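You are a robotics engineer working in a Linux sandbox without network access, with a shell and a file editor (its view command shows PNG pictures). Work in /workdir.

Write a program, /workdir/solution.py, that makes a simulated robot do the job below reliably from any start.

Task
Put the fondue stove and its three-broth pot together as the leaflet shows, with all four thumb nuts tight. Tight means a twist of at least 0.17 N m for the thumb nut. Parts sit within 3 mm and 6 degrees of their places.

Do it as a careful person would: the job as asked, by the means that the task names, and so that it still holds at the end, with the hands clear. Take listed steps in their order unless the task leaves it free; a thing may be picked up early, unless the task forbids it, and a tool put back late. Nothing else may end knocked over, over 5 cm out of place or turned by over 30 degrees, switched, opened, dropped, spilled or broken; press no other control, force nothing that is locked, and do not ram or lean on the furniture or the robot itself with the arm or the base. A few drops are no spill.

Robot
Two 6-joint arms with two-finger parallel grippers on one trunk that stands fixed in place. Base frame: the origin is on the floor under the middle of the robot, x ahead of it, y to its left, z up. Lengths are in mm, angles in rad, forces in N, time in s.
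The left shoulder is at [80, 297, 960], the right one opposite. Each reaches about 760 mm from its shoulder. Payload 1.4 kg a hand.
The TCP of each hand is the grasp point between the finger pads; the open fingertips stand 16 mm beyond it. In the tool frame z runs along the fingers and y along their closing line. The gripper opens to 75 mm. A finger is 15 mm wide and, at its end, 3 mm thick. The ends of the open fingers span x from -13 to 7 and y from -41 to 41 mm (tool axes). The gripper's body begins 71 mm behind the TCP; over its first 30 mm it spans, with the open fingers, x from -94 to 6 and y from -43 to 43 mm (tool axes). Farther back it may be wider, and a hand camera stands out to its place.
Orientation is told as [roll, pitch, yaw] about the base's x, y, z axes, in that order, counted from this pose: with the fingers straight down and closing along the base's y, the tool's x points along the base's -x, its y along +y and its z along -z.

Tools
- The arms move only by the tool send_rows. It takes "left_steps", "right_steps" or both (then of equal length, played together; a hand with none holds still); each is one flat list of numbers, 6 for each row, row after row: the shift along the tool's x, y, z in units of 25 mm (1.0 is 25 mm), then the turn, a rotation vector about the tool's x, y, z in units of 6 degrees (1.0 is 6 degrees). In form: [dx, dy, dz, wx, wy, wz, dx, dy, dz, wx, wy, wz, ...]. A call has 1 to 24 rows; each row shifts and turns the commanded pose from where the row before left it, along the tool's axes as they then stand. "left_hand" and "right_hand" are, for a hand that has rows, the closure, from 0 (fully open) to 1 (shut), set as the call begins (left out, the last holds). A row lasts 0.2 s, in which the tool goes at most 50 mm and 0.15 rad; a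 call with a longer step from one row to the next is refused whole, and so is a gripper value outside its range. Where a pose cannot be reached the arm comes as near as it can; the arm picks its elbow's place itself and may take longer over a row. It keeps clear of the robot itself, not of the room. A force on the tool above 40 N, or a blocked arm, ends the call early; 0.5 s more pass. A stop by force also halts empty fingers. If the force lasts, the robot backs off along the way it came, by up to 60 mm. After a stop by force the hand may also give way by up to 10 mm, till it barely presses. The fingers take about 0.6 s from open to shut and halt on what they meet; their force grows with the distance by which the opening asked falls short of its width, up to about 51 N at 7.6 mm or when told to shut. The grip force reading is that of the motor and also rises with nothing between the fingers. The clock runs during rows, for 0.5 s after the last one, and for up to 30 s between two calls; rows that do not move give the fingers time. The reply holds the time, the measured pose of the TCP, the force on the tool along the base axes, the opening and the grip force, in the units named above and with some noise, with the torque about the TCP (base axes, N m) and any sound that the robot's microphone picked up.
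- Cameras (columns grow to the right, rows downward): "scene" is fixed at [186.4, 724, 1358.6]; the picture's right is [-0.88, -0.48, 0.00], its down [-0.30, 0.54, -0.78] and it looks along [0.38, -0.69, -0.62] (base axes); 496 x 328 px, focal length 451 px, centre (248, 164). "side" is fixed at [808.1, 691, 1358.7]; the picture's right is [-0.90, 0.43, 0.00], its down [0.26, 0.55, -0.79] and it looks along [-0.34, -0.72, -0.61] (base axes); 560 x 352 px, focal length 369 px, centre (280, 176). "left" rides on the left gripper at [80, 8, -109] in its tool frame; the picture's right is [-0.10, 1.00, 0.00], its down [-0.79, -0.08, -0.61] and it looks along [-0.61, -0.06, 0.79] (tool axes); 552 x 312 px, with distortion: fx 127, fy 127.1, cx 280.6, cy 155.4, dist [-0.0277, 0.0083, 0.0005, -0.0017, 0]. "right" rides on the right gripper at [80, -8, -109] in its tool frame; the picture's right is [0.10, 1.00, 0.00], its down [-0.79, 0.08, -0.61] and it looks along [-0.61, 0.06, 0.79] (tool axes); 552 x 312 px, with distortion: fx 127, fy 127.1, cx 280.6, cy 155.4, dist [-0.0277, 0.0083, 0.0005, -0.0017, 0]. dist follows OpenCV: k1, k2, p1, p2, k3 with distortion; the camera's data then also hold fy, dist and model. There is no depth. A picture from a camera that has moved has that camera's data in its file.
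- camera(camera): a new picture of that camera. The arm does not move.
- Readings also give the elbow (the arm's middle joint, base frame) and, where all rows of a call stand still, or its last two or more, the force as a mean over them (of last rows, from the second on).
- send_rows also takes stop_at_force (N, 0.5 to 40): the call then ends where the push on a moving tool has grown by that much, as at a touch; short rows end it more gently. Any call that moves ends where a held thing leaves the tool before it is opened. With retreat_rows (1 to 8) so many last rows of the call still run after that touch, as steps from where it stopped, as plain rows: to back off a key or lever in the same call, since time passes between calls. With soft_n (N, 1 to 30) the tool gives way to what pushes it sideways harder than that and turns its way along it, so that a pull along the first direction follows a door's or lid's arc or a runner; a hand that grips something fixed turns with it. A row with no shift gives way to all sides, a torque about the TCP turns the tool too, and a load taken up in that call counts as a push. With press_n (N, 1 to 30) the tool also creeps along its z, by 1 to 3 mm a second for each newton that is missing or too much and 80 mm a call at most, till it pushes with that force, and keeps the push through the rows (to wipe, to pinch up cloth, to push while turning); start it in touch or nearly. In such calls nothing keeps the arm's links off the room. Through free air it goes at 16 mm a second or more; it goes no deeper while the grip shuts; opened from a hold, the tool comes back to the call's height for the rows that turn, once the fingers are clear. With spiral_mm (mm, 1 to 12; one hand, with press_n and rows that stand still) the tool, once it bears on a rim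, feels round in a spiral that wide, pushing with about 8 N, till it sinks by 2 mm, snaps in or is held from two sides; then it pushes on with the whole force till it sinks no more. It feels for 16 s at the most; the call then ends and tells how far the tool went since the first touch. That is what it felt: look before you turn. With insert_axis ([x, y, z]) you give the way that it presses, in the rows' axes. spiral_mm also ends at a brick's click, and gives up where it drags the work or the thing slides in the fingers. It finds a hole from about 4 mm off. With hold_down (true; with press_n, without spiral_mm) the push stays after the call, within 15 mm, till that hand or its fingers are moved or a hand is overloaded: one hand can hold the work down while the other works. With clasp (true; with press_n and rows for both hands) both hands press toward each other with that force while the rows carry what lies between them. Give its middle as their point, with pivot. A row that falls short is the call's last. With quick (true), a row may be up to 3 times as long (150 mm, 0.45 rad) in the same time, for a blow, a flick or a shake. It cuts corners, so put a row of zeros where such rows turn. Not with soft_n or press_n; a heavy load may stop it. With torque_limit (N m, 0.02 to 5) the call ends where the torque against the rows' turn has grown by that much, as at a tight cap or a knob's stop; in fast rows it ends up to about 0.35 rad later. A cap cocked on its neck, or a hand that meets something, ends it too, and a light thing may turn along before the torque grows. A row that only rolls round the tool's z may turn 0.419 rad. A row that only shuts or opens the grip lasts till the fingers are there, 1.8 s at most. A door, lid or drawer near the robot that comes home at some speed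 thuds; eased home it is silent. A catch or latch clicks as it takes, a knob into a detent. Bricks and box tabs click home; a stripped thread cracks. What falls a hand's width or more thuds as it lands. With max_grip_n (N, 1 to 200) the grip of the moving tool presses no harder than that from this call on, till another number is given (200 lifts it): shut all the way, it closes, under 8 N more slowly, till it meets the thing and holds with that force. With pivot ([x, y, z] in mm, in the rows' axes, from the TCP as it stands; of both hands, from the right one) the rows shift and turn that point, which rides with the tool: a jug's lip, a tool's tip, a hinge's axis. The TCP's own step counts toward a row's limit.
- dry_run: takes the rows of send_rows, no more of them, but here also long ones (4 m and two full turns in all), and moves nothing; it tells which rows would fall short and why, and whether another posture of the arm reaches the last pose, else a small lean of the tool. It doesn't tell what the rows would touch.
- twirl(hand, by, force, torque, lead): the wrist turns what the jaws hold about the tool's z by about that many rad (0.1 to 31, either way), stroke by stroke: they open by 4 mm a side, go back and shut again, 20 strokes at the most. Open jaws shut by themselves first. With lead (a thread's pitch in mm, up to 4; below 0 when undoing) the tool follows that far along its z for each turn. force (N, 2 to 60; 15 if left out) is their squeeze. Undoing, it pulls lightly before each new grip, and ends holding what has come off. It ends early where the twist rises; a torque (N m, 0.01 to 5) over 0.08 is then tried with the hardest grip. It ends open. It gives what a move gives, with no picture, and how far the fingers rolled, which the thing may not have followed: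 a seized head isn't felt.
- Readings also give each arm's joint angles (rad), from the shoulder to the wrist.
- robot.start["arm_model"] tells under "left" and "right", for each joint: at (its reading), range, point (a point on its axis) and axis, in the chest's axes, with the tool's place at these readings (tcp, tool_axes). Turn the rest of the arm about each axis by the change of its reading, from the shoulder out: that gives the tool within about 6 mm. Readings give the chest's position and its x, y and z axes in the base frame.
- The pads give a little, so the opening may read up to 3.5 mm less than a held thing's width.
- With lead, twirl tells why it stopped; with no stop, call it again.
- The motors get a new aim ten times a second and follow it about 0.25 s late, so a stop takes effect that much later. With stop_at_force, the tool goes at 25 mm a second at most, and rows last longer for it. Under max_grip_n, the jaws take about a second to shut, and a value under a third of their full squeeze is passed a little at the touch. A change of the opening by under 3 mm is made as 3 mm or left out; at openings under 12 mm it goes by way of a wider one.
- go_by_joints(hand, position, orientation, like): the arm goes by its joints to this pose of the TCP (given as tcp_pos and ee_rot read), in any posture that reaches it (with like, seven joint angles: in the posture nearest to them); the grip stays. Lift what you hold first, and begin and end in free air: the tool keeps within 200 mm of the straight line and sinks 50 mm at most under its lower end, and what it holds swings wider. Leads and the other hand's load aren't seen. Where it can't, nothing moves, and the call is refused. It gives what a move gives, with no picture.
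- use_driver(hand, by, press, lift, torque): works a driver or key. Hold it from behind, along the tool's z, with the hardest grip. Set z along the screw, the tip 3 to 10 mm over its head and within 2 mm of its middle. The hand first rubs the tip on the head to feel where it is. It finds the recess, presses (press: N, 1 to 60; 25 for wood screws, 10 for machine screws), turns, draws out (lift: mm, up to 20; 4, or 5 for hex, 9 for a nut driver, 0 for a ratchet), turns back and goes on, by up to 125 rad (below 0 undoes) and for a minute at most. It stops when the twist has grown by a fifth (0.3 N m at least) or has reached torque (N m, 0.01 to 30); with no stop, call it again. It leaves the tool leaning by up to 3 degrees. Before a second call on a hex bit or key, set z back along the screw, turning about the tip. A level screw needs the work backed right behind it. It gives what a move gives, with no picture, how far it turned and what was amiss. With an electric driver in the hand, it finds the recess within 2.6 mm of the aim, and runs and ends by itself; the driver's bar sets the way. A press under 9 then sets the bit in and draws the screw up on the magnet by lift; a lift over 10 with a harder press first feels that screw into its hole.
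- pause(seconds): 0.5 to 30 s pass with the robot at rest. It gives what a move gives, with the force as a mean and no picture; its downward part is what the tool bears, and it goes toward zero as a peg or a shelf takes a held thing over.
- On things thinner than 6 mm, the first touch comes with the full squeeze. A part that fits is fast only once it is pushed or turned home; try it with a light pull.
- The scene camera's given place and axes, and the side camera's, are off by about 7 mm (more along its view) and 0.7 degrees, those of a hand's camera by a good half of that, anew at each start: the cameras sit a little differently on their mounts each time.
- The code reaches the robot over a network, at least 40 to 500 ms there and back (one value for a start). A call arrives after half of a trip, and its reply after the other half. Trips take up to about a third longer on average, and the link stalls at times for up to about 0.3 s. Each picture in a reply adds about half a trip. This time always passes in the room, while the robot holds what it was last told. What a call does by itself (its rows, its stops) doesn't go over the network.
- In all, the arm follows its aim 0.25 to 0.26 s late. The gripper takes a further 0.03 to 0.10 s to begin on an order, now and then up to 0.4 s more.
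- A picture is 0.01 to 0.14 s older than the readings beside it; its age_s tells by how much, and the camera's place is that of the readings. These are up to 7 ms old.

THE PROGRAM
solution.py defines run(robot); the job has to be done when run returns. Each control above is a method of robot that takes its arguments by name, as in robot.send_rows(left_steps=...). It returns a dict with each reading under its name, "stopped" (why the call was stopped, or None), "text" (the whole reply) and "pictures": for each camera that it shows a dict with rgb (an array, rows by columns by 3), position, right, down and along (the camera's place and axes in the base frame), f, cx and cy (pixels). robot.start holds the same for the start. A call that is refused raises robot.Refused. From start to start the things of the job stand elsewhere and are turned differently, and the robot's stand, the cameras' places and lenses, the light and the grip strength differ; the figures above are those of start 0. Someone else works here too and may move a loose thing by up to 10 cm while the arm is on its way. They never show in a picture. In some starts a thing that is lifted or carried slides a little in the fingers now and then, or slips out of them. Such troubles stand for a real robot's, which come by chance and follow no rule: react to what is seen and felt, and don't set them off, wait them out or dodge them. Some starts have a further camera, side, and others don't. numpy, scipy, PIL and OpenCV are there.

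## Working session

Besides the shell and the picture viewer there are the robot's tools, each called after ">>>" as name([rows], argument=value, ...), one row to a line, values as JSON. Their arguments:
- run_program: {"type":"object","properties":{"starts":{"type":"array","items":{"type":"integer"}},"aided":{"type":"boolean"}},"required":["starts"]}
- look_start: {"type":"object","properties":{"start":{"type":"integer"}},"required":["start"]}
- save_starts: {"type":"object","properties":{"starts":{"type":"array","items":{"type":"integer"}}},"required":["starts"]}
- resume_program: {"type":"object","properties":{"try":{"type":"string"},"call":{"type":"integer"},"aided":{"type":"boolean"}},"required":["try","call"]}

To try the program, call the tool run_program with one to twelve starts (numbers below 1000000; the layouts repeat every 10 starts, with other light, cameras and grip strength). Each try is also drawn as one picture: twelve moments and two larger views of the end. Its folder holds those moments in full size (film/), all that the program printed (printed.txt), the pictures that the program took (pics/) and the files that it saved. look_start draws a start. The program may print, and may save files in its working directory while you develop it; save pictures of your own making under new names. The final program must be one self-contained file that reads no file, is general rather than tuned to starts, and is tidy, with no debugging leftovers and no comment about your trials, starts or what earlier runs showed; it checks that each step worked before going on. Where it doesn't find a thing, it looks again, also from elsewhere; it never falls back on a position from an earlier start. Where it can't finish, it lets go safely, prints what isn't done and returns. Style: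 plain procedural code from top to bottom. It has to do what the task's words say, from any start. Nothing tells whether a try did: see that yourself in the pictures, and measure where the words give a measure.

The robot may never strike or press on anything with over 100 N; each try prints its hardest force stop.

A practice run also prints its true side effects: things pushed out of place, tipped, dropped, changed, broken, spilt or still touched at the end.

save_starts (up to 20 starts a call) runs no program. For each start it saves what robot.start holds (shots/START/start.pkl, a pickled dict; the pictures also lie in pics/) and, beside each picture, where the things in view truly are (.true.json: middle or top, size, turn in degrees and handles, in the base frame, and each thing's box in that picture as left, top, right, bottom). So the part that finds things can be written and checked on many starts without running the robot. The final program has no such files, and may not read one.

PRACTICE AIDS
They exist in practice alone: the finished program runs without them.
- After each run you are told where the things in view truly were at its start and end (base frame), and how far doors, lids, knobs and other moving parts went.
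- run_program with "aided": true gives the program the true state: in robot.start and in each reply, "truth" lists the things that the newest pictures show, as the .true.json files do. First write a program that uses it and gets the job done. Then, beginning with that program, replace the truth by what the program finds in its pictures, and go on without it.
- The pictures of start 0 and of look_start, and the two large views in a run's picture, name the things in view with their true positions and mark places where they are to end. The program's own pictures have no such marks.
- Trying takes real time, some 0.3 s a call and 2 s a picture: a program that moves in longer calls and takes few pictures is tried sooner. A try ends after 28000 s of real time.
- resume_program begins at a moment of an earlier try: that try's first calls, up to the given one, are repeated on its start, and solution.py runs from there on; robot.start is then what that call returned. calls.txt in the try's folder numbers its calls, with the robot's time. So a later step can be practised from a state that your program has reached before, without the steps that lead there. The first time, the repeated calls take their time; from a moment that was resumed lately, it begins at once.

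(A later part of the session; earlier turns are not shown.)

```bash
cd /workdir && cat src/e_track.py src/h_survey.py; cat t39.py | head -40
```

```text
# ---------------------------------------------------------------- where things are
# One Kalman filter holds the arms' errors, the cameras' mounts and the parts. Each camera and part
# has an offset from its carrier: the room (None), an arm or the stove's base.

PLAY = np.array([1.5, 1.5, 1.5, 0.3 * DEG, 0.3 * DEG, 0.3 * DEG])
CAMERAS = {}
PARTS = []


def doubts(across, height, lean, yaw):
    return np.array([across, across, height, lean * DEG, lean * DEG, yaw * DEG])


def enlist(item, doubt):
    size = len(WORLD["cov"])
    item["slot"] = np.arange(size, size + len(doubt))
    WORLD["cov"] = np.pad(WORLD["cov"], (0, len(doubt)))
    WORLD["items"].append(item)
    loosen(item, doubt)
    return item


def loosen(item, doubt):
    WORLD["cov"][item["slot"], item["slot"]] += np.square(doubt)


def unsettle(part, doubt, about=None):
    """Adds to the doubt of a part's pose; it is told in the axes of about, or in upright ones at the part's middle."""
    about = frame(middle_of(part)) if about is None else about
    spread = inv(adjoint(pose_of(part))) @ adjoint(about) * doubt
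    WORLD["cov"][np.ix_(part["slot"], part["slot"])] += spread @ spread.T


def reset(part, pose, doubt):
    """Forgets what was known of a part; it now rests in the room at about this pose."""
    part.update(carrier=None, offset=pose, found=True, missed=0)
    WORLD["cov"][part["slot"]] = WORLD["cov"][:, part["slot"]] = 0
    unsettle(part, doubt)


def pose_of(item):
    if item is None:
        return np.eye(4)
    return tool(item) if "joints" in item else pose_of(item["carrier"]) @ item["offset"]


def middle_of(part):
    return apply(pose_of(part), part["shape"][0]["middle"])


def motion_of(item):
    """How the item moves with each of the filter's unknowns."""
    if item is None:
        return np.zeros((6, len(WORLD["cov"])))
    motion = motion_of(item.get("carrier"))
    if "joints" in item:
        _, points, axes = forward(item, item["angles"] + item["errors"])
        motion[:, item["slot"][:6]] = np.hstack([np.cross(points, axes), axes]).T
    if "slot" in item:
        motion[:, item["slot"][-6:]] += adjoint(pose_of(item))
    return motion


def correct(step):
    for item in WORLD["items"]:
        own = step[item["slot"]]
        key = "play" if "joints" in item else "offset"
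        item[key] = item[key] @ frame(own[-6:-3], rot(own[-3:]))
        if "joints" in item:
            item["errors"] = item["errors"] + own[:6]


def age_play(arm, least=0.01):
    """What the pictures told of an arm's play holds only near where they were taken."""
    pose = forward(arm, arm["angles"])[0]
    kept = (1 - least) * np.exp(-(norm(gap(pose, arm["seen_at"]) * LEVER) / 300) ** 2)
    arm["seen_at"] = pose
    arm["play"] = frame(kept * arm["play"][:3, 3], rot(kept * rotvec(arm["play"])))
    WORLD["cov"][arm["slot"][6:]] *= kept
    WORLD["cov"][:, arm["slot"][6:]] *= kept
    loosen(arm, np.r_[np.zeros(6), PLAY * np.sqrt(1 - kept ** 2)])


def hand_over(item, carrier):
    """From now on the item moves with this carrier."""
    pose = pose_of(item)
    change = np.eye(len(WORLD["cov"]))
    change[item["slot"]] += inv(adjoint(pose)) @ (motion_of(item["carrier"]) - motion_of(carrier))
    WORLD["cov"] = change @ WORLD["cov"] @ change.T
    item.update(carrier=carrier, offset=inv(pose_of(carrier)) @ pose)


def believe(item, pose, doubt, seen_from=None):
    """Takes in that the item is at a pose, or appears there to a camera, within a doubt in its own axes."""
    now = pose_of(item)
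    step = inv(now) @ pose
    slopes = inv(adjoint(now)) @ (motion_of(item) - motion_of(seen_from))
    gain = WORLD["cov"] @ slopes.T @ inv(slopes @ WORLD["cov"] @ slopes.T + np.diag(np.square(doubt)))
    WORLD["cov"] -= gain @ slopes @ WORLD["cov"]
    correct(gain @ np.r_[step[:3, 3], rotvec(step)])


def start_tracking(start):
    WORLD.update(cov=np.zeros((0, 0)), items=[])
    CAMERAS.clear()
    PARTS.clear()
    for arm in ARMS.values():
        arm["seen_at"] = tool(arm)
        enlist(arm, np.r_[np.full(6, 1.6 * DEG), PLAY])
    for name, picture in start["pictures"].items():
        arm = ARMS.get(name)
        offset = inv(pose_of(arm)) @ make_view(picture)["pose"]
        CAMERAS[name] = enlist({"name": name, "carrier": arm, "offset": offset, "mount": offset},
                               doubts(2.7, 5.5, 0.25, 0.25) if arm else doubts(5, 10, 0.5, 0.5))


def fingers_of(arm):
    offsets = {side: frame((0, side * arm["width"] / 2, 0)) for side in (-1, 1)}
    return [{"kind": "finger", "carrier": arm, "shape": FINGERS[side], "offset": offset, "pose": tool(arm) @ offset}
            for side, offset in offsets.items()]


def blinds_of(arm, own):
    """Rough shapes of an arm that hide what lies behind them."""
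    blinds = [{"shape": HAND, "pose": tool(arm)}]
    if own:
        return blinds
    blinds += [{"shape": FINGER_BLINDS[side], "pose": finger["pose"]} for side, finger in zip((-1, 1), fingers_of(arm))]
    joints = forward(arm, arm["angles"] + arm["errors"])[1]
    for start, end in zip(joints[:-1], joints[1:]):
        axis = unit(end - start)
        side = unit(np.cross(axis, [0.3, 0.9, 0.1]))
        link = lathe([(0, -45), (52, -45), (52, norm(end - start) + 45), (0, norm(end - start) + 45)], ["blind"] * 3)
        blinds.append({"shape": [link], "pose": frame(start, np.column_stack([side, np.cross(axis, side), axis]))})
    return blinds


def take_view(name):
    camera = CAMERAS[name]
    view = make_view(WORLD["robot"].camera(camera=name)["pictures"][name])
    arm = camera["carrier"]
    if arm:
        view["angles"] = arm["angles"] = inverse(arm, view["pose"] @ inv(camera["mount"]), arm["angles"])[0]
        age_play(arm)
    view.update(camera=camera, pose=pose_of(camera), fingers=fingers_of(arm) if arm else [],
                blinds=[blind for other in ARMS.values() for blind in blinds_of(other, other is arm)])
    return view


def move_view(view, pose):
    """Gives a view a better camera pose; what hides things from it goes along."""
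    for blind in view["blinds"]:
        blind["pose"] = pose @ inv(view["pose"]) @ blind["pose"]
    for finger in view["fingers"]:
        finger["pose"] = pose @ inv(view["camera"]["offset"]) @ finger["offset"]
    view["pose"] = pose


def scene_for(view):
    """The parts whose places are known, with their poses brought up to date, and the camera's own fingers."""
    parts = [part for part in PARTS if part["found"]]
    for part in parts:
        part["pose"] = pose_of(part)
    return parts + view["fingers"]


def evidence(edges, misses, weights):
    """The normal equations that a thing's edges give for its motion; a common shift or swelling counts little."""
    slopes = np.column_stack([edges["slope"], np.cross(edges["world"], edges["slope"]),
                              edges["normal"], edges["outward"], misses])
    sums = slopes.T @ (slopes * weights[:, None])
    bias = np.diag([0.12, 0.12, 0.25]) ** 2
    sums -= sums[:, 6:9] @ inv(sums[6:9, 6:9] + inv(bias)) @ sums[6:9]
    return sums[:6, :6], sums[:6, 9]


def digest(view, reaches=(5, 4, 3, 2, 2)):
    """Fits all that is known to the edges in a picture. Notes for each part how much of it showed as expected."""
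    size = len(WORLD["cov"])
    total = np.zeros(size)
    for reach in reaches:
        things = scene_for(view)
        edges = expected_edges(view, things, range(len(things)))
        misses, weights = match_edges(view, edges, reach)
        robust = weights / (1 + (misses / (0.25 * reach)) ** 2) / 0.8 ** 2
        matrix, vector, camera = np.zeros((size, size)), np.zeros(size), motion_of(view["camera"])
        for k, thing in enumerate(things):
            own = edges["thing"] == k
            worth = edges["worth"][own]
            thing["shown"] = worth.sum()
            thing["support"] = (worth * (weights[own] > 0.3 * worth) * (abs(misses[own]) < 1)).sum() / max(worth.sum(), 1e-9)
            if own.sum() > 5 and (reach > 2 or thing["support"] > 0.35):
                square, line = evidence({key: value[own] for key, value in edges.items()}, misses[own], robust[own])
                motion = motion_of(thing) - camera
                matrix += motion.T @ square @ motion
                vector += motion.T @ line
        cov = np.linalg.solve(np.eye(size) + WORLD["cov"] @ matrix, WORLD["cov"])
        step = cov @ (vector + matrix @ total) - total
        correct(step)
        total += step
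        move_view(view, pose_of(view["camera"]))
    WORLD["cov"] = (cov + cov.T) / 2

# ---------------------------------------------------------------- looking about

# Where the left and the right hand look from: x, y, z, course and tilt in degrees.
STATIONS = [((390, 220, 1000, -15, 25), (390, -260, 1000, 15, 25)),
            ((430, 330, 930, 5, 22), (430, -100, 930, 10, 22)),
            ((560, 240, 930, -5, 32), (560, -290, 930, -10, 32)),
            ((430, 80, 930, -15, 22), (380, -320, 930, -20, 18)),
            ((290, 270, 940, 0, 5), (290, -130, 940, 10, 5))]
PLAINEST_FIRST = [("base", "pot", "ring"), ("tin", "cover", "cup", "leg"), ("dish", "guard", "snuffer", "nut", "divider")]
WIDE = (7, 6, 5, 4, 3, 2, 2)


def look(name, reaches=(5, 4, 3, 2, 2)):
    view = take_view(name)
    digest(view, reaches)
    for part in known_parts():
        if part["shown"] > 12 and norm(middle_of(part) - view["pose"][:3, 3]) > 130:
            part["missed"] = (part["missed"] + (part["support"] < 0.15)) * (part["support"] < 0.4)
    return view


def missing(*kinds):
    return [part for part in named(*(kinds or KINDS)) if not part["found"]]


def survey():
    """Finds all the parts, and learns meanwhile how the arms' readings err."""
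    for kind, facts in KINDS.items():
        for _ in range(facts["count"]):
            part = {"kind": kind, "shape": SHAPES[kind], "carrier": None, "offset": np.eye(4), "found": False, "seat": None}
            PARTS.append(enlist(part, np.zeros(6)))
    views = []
    for places in STATIONS:
        glide({name: [station(*place)] for name, place in zip(SIDES, places)})
        for name in SIDES:
            view = take_view(name)
            if not views:
                find(named("ring", "tin", "cover", "leg", "base"), [view], "sure", 60)
            elif len(views) == 1:
                align(view)
            digest(view, WIDE)
            views.append(view)
        if len(views) == 2:
            find(missing("base", "pot", "cup"), recall(views), "sure", 8)
    for kinds in PLAINEST_FIRST:
        find(named(*kinds), recall(views))
    points = np.concatenate([apply(pose_of(part), SKINS[part["kind"]]) for part in known_parts()])
    WORLD.update(patch=(points.min(0), points.max(0)), hull=ConvexHull(points[:, :2]).equations)
    note("survey", " ".join(f"{p['kind'][:3]}{p['score'] * 100:.0f}" for p in PARTS))


def absent(part):
    """Whether the last picture should have shown a part and didn't."""
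    return part["shown"] > 4 and part["support"] < 0.3


def regain(part, view, doubt, pivot=None):
    """Where a part fits a view badly, tries whether it has shifted or turned by more than its edges can be followed."""
    if not part["found"] or part["shown"] < 4 or part["support"] > 0.7:
        return
    support, cov, items = part["support"], WORLD["cov"].copy(), [dict(item) for item in WORLD["items"]]
    pivot, dice = frame(middle_of(part) if pivot is None else pivot), np.random.default_rng(0)
    for scale in (1, 0.5, 0.25):
        things = scene_for(view)
        edges = expected_edges(view, things, [k for k, thing in enumerate(things) if thing is part], 4)
        moves = nudged(pivot, dice.normal(size=(1500, 6)) * doubt * scale) @ inv(pivot)
        points = edges["world"][:, None, None] @ np.swapaxes(moves[:, :3, :3], 1, 2)
        strength = edge_strength(view, edges, project(view, points[:, :, 0] + moves[:, :3, 3]), 1 + scale)
        best = moves[(edges["worth"] @ np.clip(strength, 0, 0.25)).argmax()]
        part["offset"] = inv(pose_of(part["carrier"])) @ best @ pose_of(part)
    unsettle(part, doubt / 2, pivot)
    digest(view, (3, 2, 2))
    note("  regain", part["kind"], f"{support:.2f} {part['support']:.2f}")
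    if part["support"] < support + 0.12:
        WORLD["cov"] = cov
        for item, before in zip(WORLD["items"], items):
            item.update(before)
        move_view(view, pose_of(view["camera"]))


def find_near(part, views):
    """Seeks a part on the table round the place where it was."""
    place = middle_of(part)[:2]
    find([part], views, "sure", patch=(place - 140, place + 140), fallen=True)
    note("  find near", part["kind"], f"{part['score']:.2f}", middle_of(part)[:2] - place, f"lean {lean_of(pose_of(part)) / DEG:.0f}")
    if part["found"]:
        digest(views[-1])


def go_aside(arm, place, side):
    """Takes a hand to where its camera sees a place from above and from one side."""
    away = (place - arm["points"][0]) * [1, 1, 0]
    course = bearing(away) + side * 25 * DEG
    tallest = max(apply(pose_of(part), SKINS[part["kind"]])[:, 2].max() for part in known_parts())
    spot = arm["points"][0] + unit(away) * np.clip(norm(away), 380, 630) - 70 * heading(course)
    poses = frame(np.r_[spot[:2], tallest + 55], aimed(course, TILTS))
    travel(arm, best_of(poses, strain(arm, poses) + 3 * TILTS), 75)


def look_for(part, arm, *views):
    """Seeks a part round the place where it was, in the given views and in two more."""
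    place, views, part["found"] = middle_of(part), list(views), False
    for side in (1, -1):
        go_aside(arm, place, side)
        views.append(look(arm["name"], WIDE))
    find_near(part, views)


def review():
    """Follows up the loose parts that have failed to show in several pictures."""
    for part in known_parts(PARTS[0]):
        if not part["carrier"] and part["missed"] > 2:
            note("  review", part["kind"], middle_of(part))
            look_for(part, min(ARMS.values(), key=lambda arm: norm(middle_of(part) - arm["points"][0])))


def search():
    """Looks all over the table for the parts whose places aren't known."""
    views = []
    for places in STATIONS:
        for name, place in zip(SIDES, places):
            if missing():
                travel(ARMS[name], station(*place), 75)
                views.append(look(name, WIDE))
        if missing():
            parts = missing()
            find(parts, recall(views), "likely" if places is STATIONS[-1] else "sure", fallen=True)
            note("  search", [(part["kind"], round(part["score"], 2), middle_of(part).round().tolist()) for part in parts])
# divider dimensions by linear least squares over logged views (per-view pose as nuisance)
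exec(open('dev.py').read())
def views_with(kind,runs,least,far):
    out=[]
    for d in runs:
        L=pickle.load(open(d+'/log.pkl','rb'));S=pickle.load(open(d+'/seen.pkl','rb'));F={c:sorted(glob.glob(f'{d}/pics/*_{c}.png'),key=lambda f:int(os.path.basename(f).split('_')[0])) for c in SIDES};cnt={c:0 for c in SIDES}
        for n,(name,k,r) in enumerate(L):
            for c,p in r.get('pictures',{}).items():
                if c not in SIDES: continue
                f=F[c][cnt[c]];cnt[c]+=1
                if n not in S: continue
                s=S[n]
                for j,(kk,P,sup,sh,_) in enumerate(s['things']):
                    if kk==kind and sh and sh>least and norm(P[:3,3]-s['pose'][:3,3])<far:
                        p['rgb']=cv2.imread(f)[...,::-1];v=make_view(p);v['pose']=s['pose'];v['blinds']=[dict(shape=HAND,pose=s['tool'])];v['n']=(d[-2:],n,sup)
                        out.append((v,[dict(kind=a,pose=PP,shape=SHAPES[a] if a!='finger' else FINGERS[1 if y>0 else -1]) for a,PP,_,_,y in s['things']],j))
    return out
def shape(L,H,kb,kr,c,top=96,t=1,cz=None):
    blade=[(x,y,z) for x,z in((0,0),(L-c,0),(L,cz or c),(L,H),(0,H)) for y in(-t,t)]
    return [lathe([(0,kb),(kr,kb),(kr,top),(0,top)],['black']*3)]+[block(apply(upright(0,0,0,a),blade),'mirror') for a in np.radians([0,120,240])]
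if __name__=='__main__':
    D=[d for d in views_with('divider',sorted(glob.glob('runs/015*')),25,260) if d[0]['n'][2]>.4 and lean_of(d[1][d[2]]['pose'])<6*DEG]
    D=[d for d in D if not(780<d[1][d[2]]['pose'][2,3]<900 and norm(d[1][d[2]]['pose'][:2,3]-d[1][0]['pose'][:2,3])<20)];D=D[::max(1,len(D)//50)];print(len(D))
    p=np.array([65.2,66,66,8.5,3.])
    for v,T,j in D:
        if abs(T[j]['pose'][2,3]-TABLE)<1.5: T[j]['pose']=upright(*T[j]['pose'][:2,3],TABLE,yaw_of(T[j]['pose']));v['pin']=1
    for it in range(6):
        H=np.zeros((6,6));b=np.zeros(6);sups=[]
        for v,T,j in D:
            T[j]['shape']=shape(*p);e=expected_edges(v,T,[j]);P=T[j]['pose']
            if len(e['worth'])<10: continue
            miss,w=match_edges(v,e,4 if it<3 else 2.5);sups.append((e['worth']*(w>.3*e['worth'])*(abs(miss)<1)).sum()/e['worth'].sum());w=w/(1+(miss/.7)**2)/.25
            q=e['local'];r=norm(q[:,:2]);sl=e['slope']@P[:3,:3];sr=(sl[:,:2]*q[:,:2]).sum(1)/np.maximum(r,1e-6);knob=(abs(r-p[3])<1e-3)&(q[:,2]>p[2]-1e-3);ch=(r>p[0]-p[4]+.01)&(q[:,2]>0.01)&(q[:,2]<p[4]-.01)
            A=np.c_[sr*(r>p[0]-p[4]),sl[:,2]*(~knob&(abs(q[:,2]-p[1])<1e-3)),sl[:,2]*(knob&(abs(q[:,2]-p[2])<1e-3)),sr*knob,-sr*ch,e['outward']]
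            B=np.c_[e['slope'],np.cross(e['world']-P[:3,3],e['slope'])];C=np.linalg.inv(B.T@(B*w[:,None])+np.diag(1/(doubts(3,.3,.3,2) if 'pin' in v else doubts(2,2,2,2))**2))
            AB=A.T@(B*w[:,None]);H+=A.T@(A*w[:,None])-AB@C@AB.T;b+=A.T@(w*miss)-AB@C@(B.T@(w*miss));x=C@(B.T@(w*miss));T[j]['pose']=nudged(P,x*([1,1,0,0,0,1] if 'pin' in v else 1))
        C=np.linalg.inv(H/4+np.diag(1/np.array([2,3,3,1,2,.3])**2));x=C@b/4;p+=x[:5];print(p,'swell %.2f'%x[5],'sd',np.sqrt(np.diag(C)),'sup %.2f'%np.mean(sups))
```

```bash
cd /workdir && cat src/c_see.py; sed -n 1,200p src/a_math.py | grep -n "^def \|^[A-Z]"
```

```text
# ---------------------------------------------------------------- pictures


def make_view(picture):
    """A picture with its camera's data, and its colours as brightness and two hues."""
    rgb = np.asarray(picture["rgb"], np.float32)
    pose = frame(picture["position"], squared([picture["right"], picture["down"], picture["along"]]))
    soft = cv2.GaussianBlur(rgb, (0, 0), 2)
    plain = (soft.max(2) < 1.35 * soft.min(2)) & (soft.mean(2) > np.median(soft.mean(2))) & (soft.max(2) < 245)
    cast = np.median(soft[plain] / soft[plain].mean(1, keepdims=True), 0) if plain.sum() > 500 else np.ones(3)
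    rgb = (rgb / cast).astype(np.float32)
    return {"pose": pose, "told": pose.copy(), "rgb": rgb, "tones": cv2.GaussianBlur(tones(rgb), (0, 0), 0.6),
            "focal": np.array([picture["f"], picture.get("fy", picture["f"])]),
            "centre": np.array([picture["cx"], picture["cy"]]) - 0.5,
            "dist": np.array(picture.get("dist", np.zeros(5)), float),
            "size": np.array(rgb.shape[1::-1]), "blinds": []}


def tones(rgb):
    red, green, blue = np.moveaxis(np.asarray(rgb, np.float32), -1, 0)
    return np.stack([(red + green + blue) / 3, 1.2 * (red - green), 0.6 * (red + green) - 1.2 * blue], -1)


TONES = tones(COLOURS)


def distort(view, flat):
    k1, k2, p1, p2, k3 = view["dist"]
    x, y = flat[..., 0], flat[..., 1]
    r2 = np.minimum(x * x + y * y, 8.0)
    gain = 1 + r2 * (k1 + r2 * (k2 + r2 * k3))
    return np.stack([x * gain + 2 * p1 * x * y + p2 * (r2 + 2 * x * x),
                     y * gain + p1 * (r2 + 2 * y * y) + 2 * p2 * x * y], -1)


def project(view, points, pose=None):
    """The pixels of points; what lies behind the camera lands far outside the picture."""
    local = apply(inv(view["pose"] if pose is None else pose), points)
    pixels = distort(view, local[..., :2] / np.maximum(local[..., 2:], 1.0)) * view["focal"] + view["centre"]
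    return np.where(local[..., 2:] > 5, pixels, -1e4)


def rays(view, pixels):
    seen = (np.asarray(pixels, float) - view["centre"]) / view["focal"]
    flat = seen.copy()
    for _ in range(12):
        flat += 0.6 * (seen - distort(view, flat))
    return unit(np.concatenate([flat, np.ones_like(flat[..., :1])], -1)) @ view["pose"][:3, :3].T


def within(view, pixels, margin=2.0):
    return np.all((pixels >= margin) & (pixels <= view["size"] - 1 - margin), -1)


def sample(image, pixels):
    shape = pixels.shape[:-1]
    spots = [pixels[..., 1].ravel(), pixels[..., 0].ravel()]
    if image.ndim == 2:
        return ndimage.map_coordinates(image, spots, order=1, mode="nearest").reshape(shape)
    return np.stack([sample(image[..., k], pixels) for k in range(image.shape[2])], -1)


# ---------------------------------------------------------------- what a camera should see


def hit_lathe(solid, origin, directions):
    o = origin - solid["at"]
    r0, z0 = solid["profile"][:-1].T
    r1, z1 = solid["profile"][1:].T
    dx, dy, dz = directions.T[:, :, None]
    level = np.abs(z1 - z0) < 1e-6
    slope = (r1 - r0) / np.where(level, 1.0, z1 - z0)
    radius = r0 + slope * (o[2] - z0)
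    a = dx * dx + dy * dy - (slope * dz) ** 2
    b = o[0] * dx + o[1] * dy - radius * slope * dz
    root = np.sqrt(b * b - a * (o[0] ** 2 + o[1] ** 2 - radius ** 2))
    best = np.full(a.shape, np.inf)
    for t in ((-b - root) / a, (-b + root) / a):
        z = o[2] + t * dz
        best = np.where(~level & (t > 1) & (t < best) & ((z - z0) * (z - z1) <= 0), t, best)
    t = (z0 - o[2]) / dz
    r = np.hypot(o[0] + t * dx, o[1] + t * dy)
    best = np.where(level & (t > 1) & ((r - r0) * (r - r1) <= 0), t, best)
    return best.min(1), solid["looks"][best.argmin(1)]


def hit_block(solid, origin, directions):
    normals, offsets = solid["planes"][:, :3], solid["planes"][:, 3]
    closing = directions @ normals.T
    t = -(normals @ origin + offsets) / closing
    enter = np.where(closing < 0, t, -np.inf).max(1)
    leave = np.where(closing >= 0, t, np.inf).min(1)
    return np.where((enter < leave) & (enter > 1), enter, np.inf), np.full(len(t), solid["looks"][0])


def trace(things, origin, directions):
    """For each ray: how far it goes, the look of what it meets, and which thing that is (-1 for none)."""
    with np.errstate(all="ignore"):
        depth = np.where(directions[:, 2] < -1e-3, (TABLE - 0.3 - origin[2]) / directions[:, 2], np.inf)
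        look = np.where(depth < 900, LOOK["table"], LOOK["unknown"])
        owner = np.full(len(directions), -1)
        for k, thing in enumerate(things):
            o, d = apply(inv(thing["pose"]), origin), directions @ thing["pose"][:3, :3]
            for solid in thing["shape"]:
                towards = solid["middle"] - o
                near = np.flatnonzero(towards @ towards - np.maximum(d @ towards, 0) ** 2 < solid["reach"] ** 2)
                if len(near):
                    t, looks = (hit_lathe if "profile" in solid else hit_block)(solid, o, d[near])
                    first = t < depth[near]
                    near = near[first]
                    depth[near], look[near], owner[near] = t[first], looks[first], k
    return depth, look, owner


def outline(shape, eye, spacing):
    """Points, with their tangents, on all lines of a shape that may show as edges to an eye in its frame."""
    points, tangents = [], []

    def add_line(a, b):
        count = int(np.clip(round(norm(b - a) / spacing), 1, 40))
        points.append(a + np.outer((np.arange(count) + 0.5) / count, b - a))
        tangents.append(np.tile(unit(b - a), (count, 1)))

    for solid in shape:
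        if "profile" not in solid:
            for a, b in solid["edges"]:
                add_line(a, b)
            continue
        o = eye - solid["at"]
        for radius, z in solid["circles"]:
            count = int(np.clip(2 * np.pi * radius / spacing, 10, 100))
            angles = np.arange(count) * 2 * np.pi / count
            points.append(solid["at"] + radius * heading(angles) + UP * z)
            tangents.append(heading(angles + np.pi / 2))
        for (r0, z0), (r1, z1) in zip(solid["profile"][:-1], solid["profile"][1:]):
            if z1 - z0 > 1.5:
                cosine = (r0 + (r1 - r0) / (z1 - z0) * (o[2] - z0)) / max(np.hypot(o[0], o[1]), 1e-6)
                for side in (-1, 1) if abs(cosine) < 1 else ():
                    out = heading(np.arctan2(o[1], o[0]) + side * np.arccos(cosine))
                    add_line(solid["at"] + r0 * out + UP * z0, solid["at"] + r1 * out + UP * z1)
    return np.concatenate(points), np.concatenate(tangents)


def expected_edges(view, things, wanted, pixel_step=2.5):
    """The edges of the wanted things that the view should show, with the change of colour across each."""
    eye, axis = view["pose"][:3, 3], view["pose"][:3, 2]
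    local, world, ahead, index = [], [], [], []
    for k in wanted:
        pose = things[k]["pose"]
        spacing = pixel_step * max((pose[:3, 3] - eye) @ axis, 70) / view["focal"][0]
        points, tangents = outline(things[k]["shape"], apply(inv(pose), eye), spacing)
        local.append(points)
        world.append(apply(pose, points))
        ahead.append(tangents @ pose[:3, :3].T)
        index.append(np.full(len(points), k))
    local, world, ahead, index = map(np.concatenate, (local, world, ahead, index))
    pixels = project(view, world)
    keep = within(view, pixels, 4)
    local, world, ahead, index, pixels = (a[keep] for a in (local, world, ahead, index, pixels))
    along = unit(project(view, world + 0.01 * ahead) - pixels)
    across = unit(np.cross(world - eye, ahead))
    normals = np.stack([-along[:, 1], along[:, 0]], 1)
    scale = np.sum((project(view, world + 0.01 * across) - pixels) * normals, 1) / 0.01
    scale = np.where(np.abs(scale) < 1e-3, 1e-3, scale)
    offsets = np.array([-1.8, -0.01, 0.01, 1.8]) / scale[:, None]
    directions = unit((world - eye)[:, None] + offsets[..., None] * across[:, None])
    depth, look, owner = (a.reshape(-1, 4) for a in
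                          trace(list(things) + view["blinds"], eye, directions.reshape(-1, 3)))
    behind = depth[:, 1:3] - norm(world - eye)[:, None]
    visible = (behind.min(1) > -3) & np.any((behind < 3) & (owner[:, 1:3] == index[:, None]), 1)
    visible &= (look[:, 1] != look[:, 2]) & np.all(look != LOOK["blind"], 1)
    change = TONES[look[:, 2]] - TONES[look[:, 1]]
    vague = VAGUE[look[:, 1]] | VAGUE[look[:, 2]]
    visible &= vague | (norm(change) > 15)
    clear = (look[:, 0] == look[:, 1]) & (look[:, 2] == look[:, 3])
    edges = {"local": local, "world": world, "thing": index, "pixel": pixels, "normal": normals,
             "change": unit(change), "vague": vague, "looks": look[:, 1:3], "slope": across * scale[:, None],
             "outward": (owner[:, 1] == index) * 1.0 - (owner[:, 2] == index),
             "worth": np.where(clear, 1.0, 0.4) * np.where(vague, 0.5, 1.0)}
    return {key: value[visible] for key, value in edges.items()}


def contrast(change, expected, vague):
    """How strongly a change of colour speaks for an edge; it counts most where it goes the expected way."""
    return np.where(vague, 0.7 * norm(change), np.maximum(np.sum(change * expected, -1), 0.55 * norm(change)))


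def edge_strength(view, edges, pixels, step=0.75):
    """How well the picture shows each expected edge at the given pixels (edges by trials by 2)."""
    normals = edges["normal"][:, None]
    low, high = sample(view["tones"], pixels - step * normals), sample(view["tones"], pixels + step * normals)
    change = (high - low) / (25 + (high[..., :1] + low[..., :1]).mean(1, keepdims=True) / 2)
    return contrast(change, edges["change"][:, None], edges["vague"][:, None])


def match_edges(view, edges, reach):
    """Looks across each expected edge for the real one; gives how many pixels off it is and how much that counts."""
    shifts = np.arange(-reach - 0.5, reach + 0.75, 0.5)
    normals = edges["normal"][:, None]
    along = normals[..., ::-1] * [1, -1]
    line = edges["pixel"][:, None] + shifts[:, None] * normals
    strength = sum(edge_strength(view, edges, line + k * along) for k in (-0.8, 0.8)) / 2
    left, middle, right = strength[:, :-2], strength[:, 1:-1], strength[:, 2:]
    peaks = np.where((middle >= left) & (middle > right), np.clip(middle, 0, None), 0)
    best = np.argmax(np.sqrt(peaks) * np.exp(-0.5 * (shifts[1:-1] / reach) ** 2 * 2), 1)
    rows = np.arange(len(best))
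    a, b, c = left[rows, best], middle[rows, best], right[rows, best]
    shift = shifts[1:-1][best] + 0.25 * (a - c) / np.minimum(a - 2 * b + c, -1e-6)
    return np.clip(shift, -reach, reach), np.clip((peaks[rows, best] - 0.025) / 0.15, 0, 1) * edges["worth"]

9:DEG = np.pi / 180
10:UP = np.array([0.0, 0.0, 1.0])
11:TABLE = 740.0
12:FINGERS_DOWN = np.diag([-1.0, 1.0, -1.0])
15:def check(condition, trouble):
20:def rot(vector):
25:def rotvec(matrix):
29:def frame(position=(0, 0, 0), axes=np.eye(3)):
36:def squared(axes):
41:def upright(x, y, z, yaw=0.0):
45:def inv(pose):
49:def apply(pose, points):
53:def nudged(pose, step):
58:def gap(pose, other):
64:def shifted(pose, shift):
68:def skew(vector):
72:def adjoint(pose):
78:def yaw_of(pose):
82:def lean_of(pose):
86:def wrap(angle, period=2 * np.pi):
90:def norm(vectors):
94:def unit(vectors):
98:def heading(angle):
102:def bearing(vectors):
106:def aimed(course, tilt):
```

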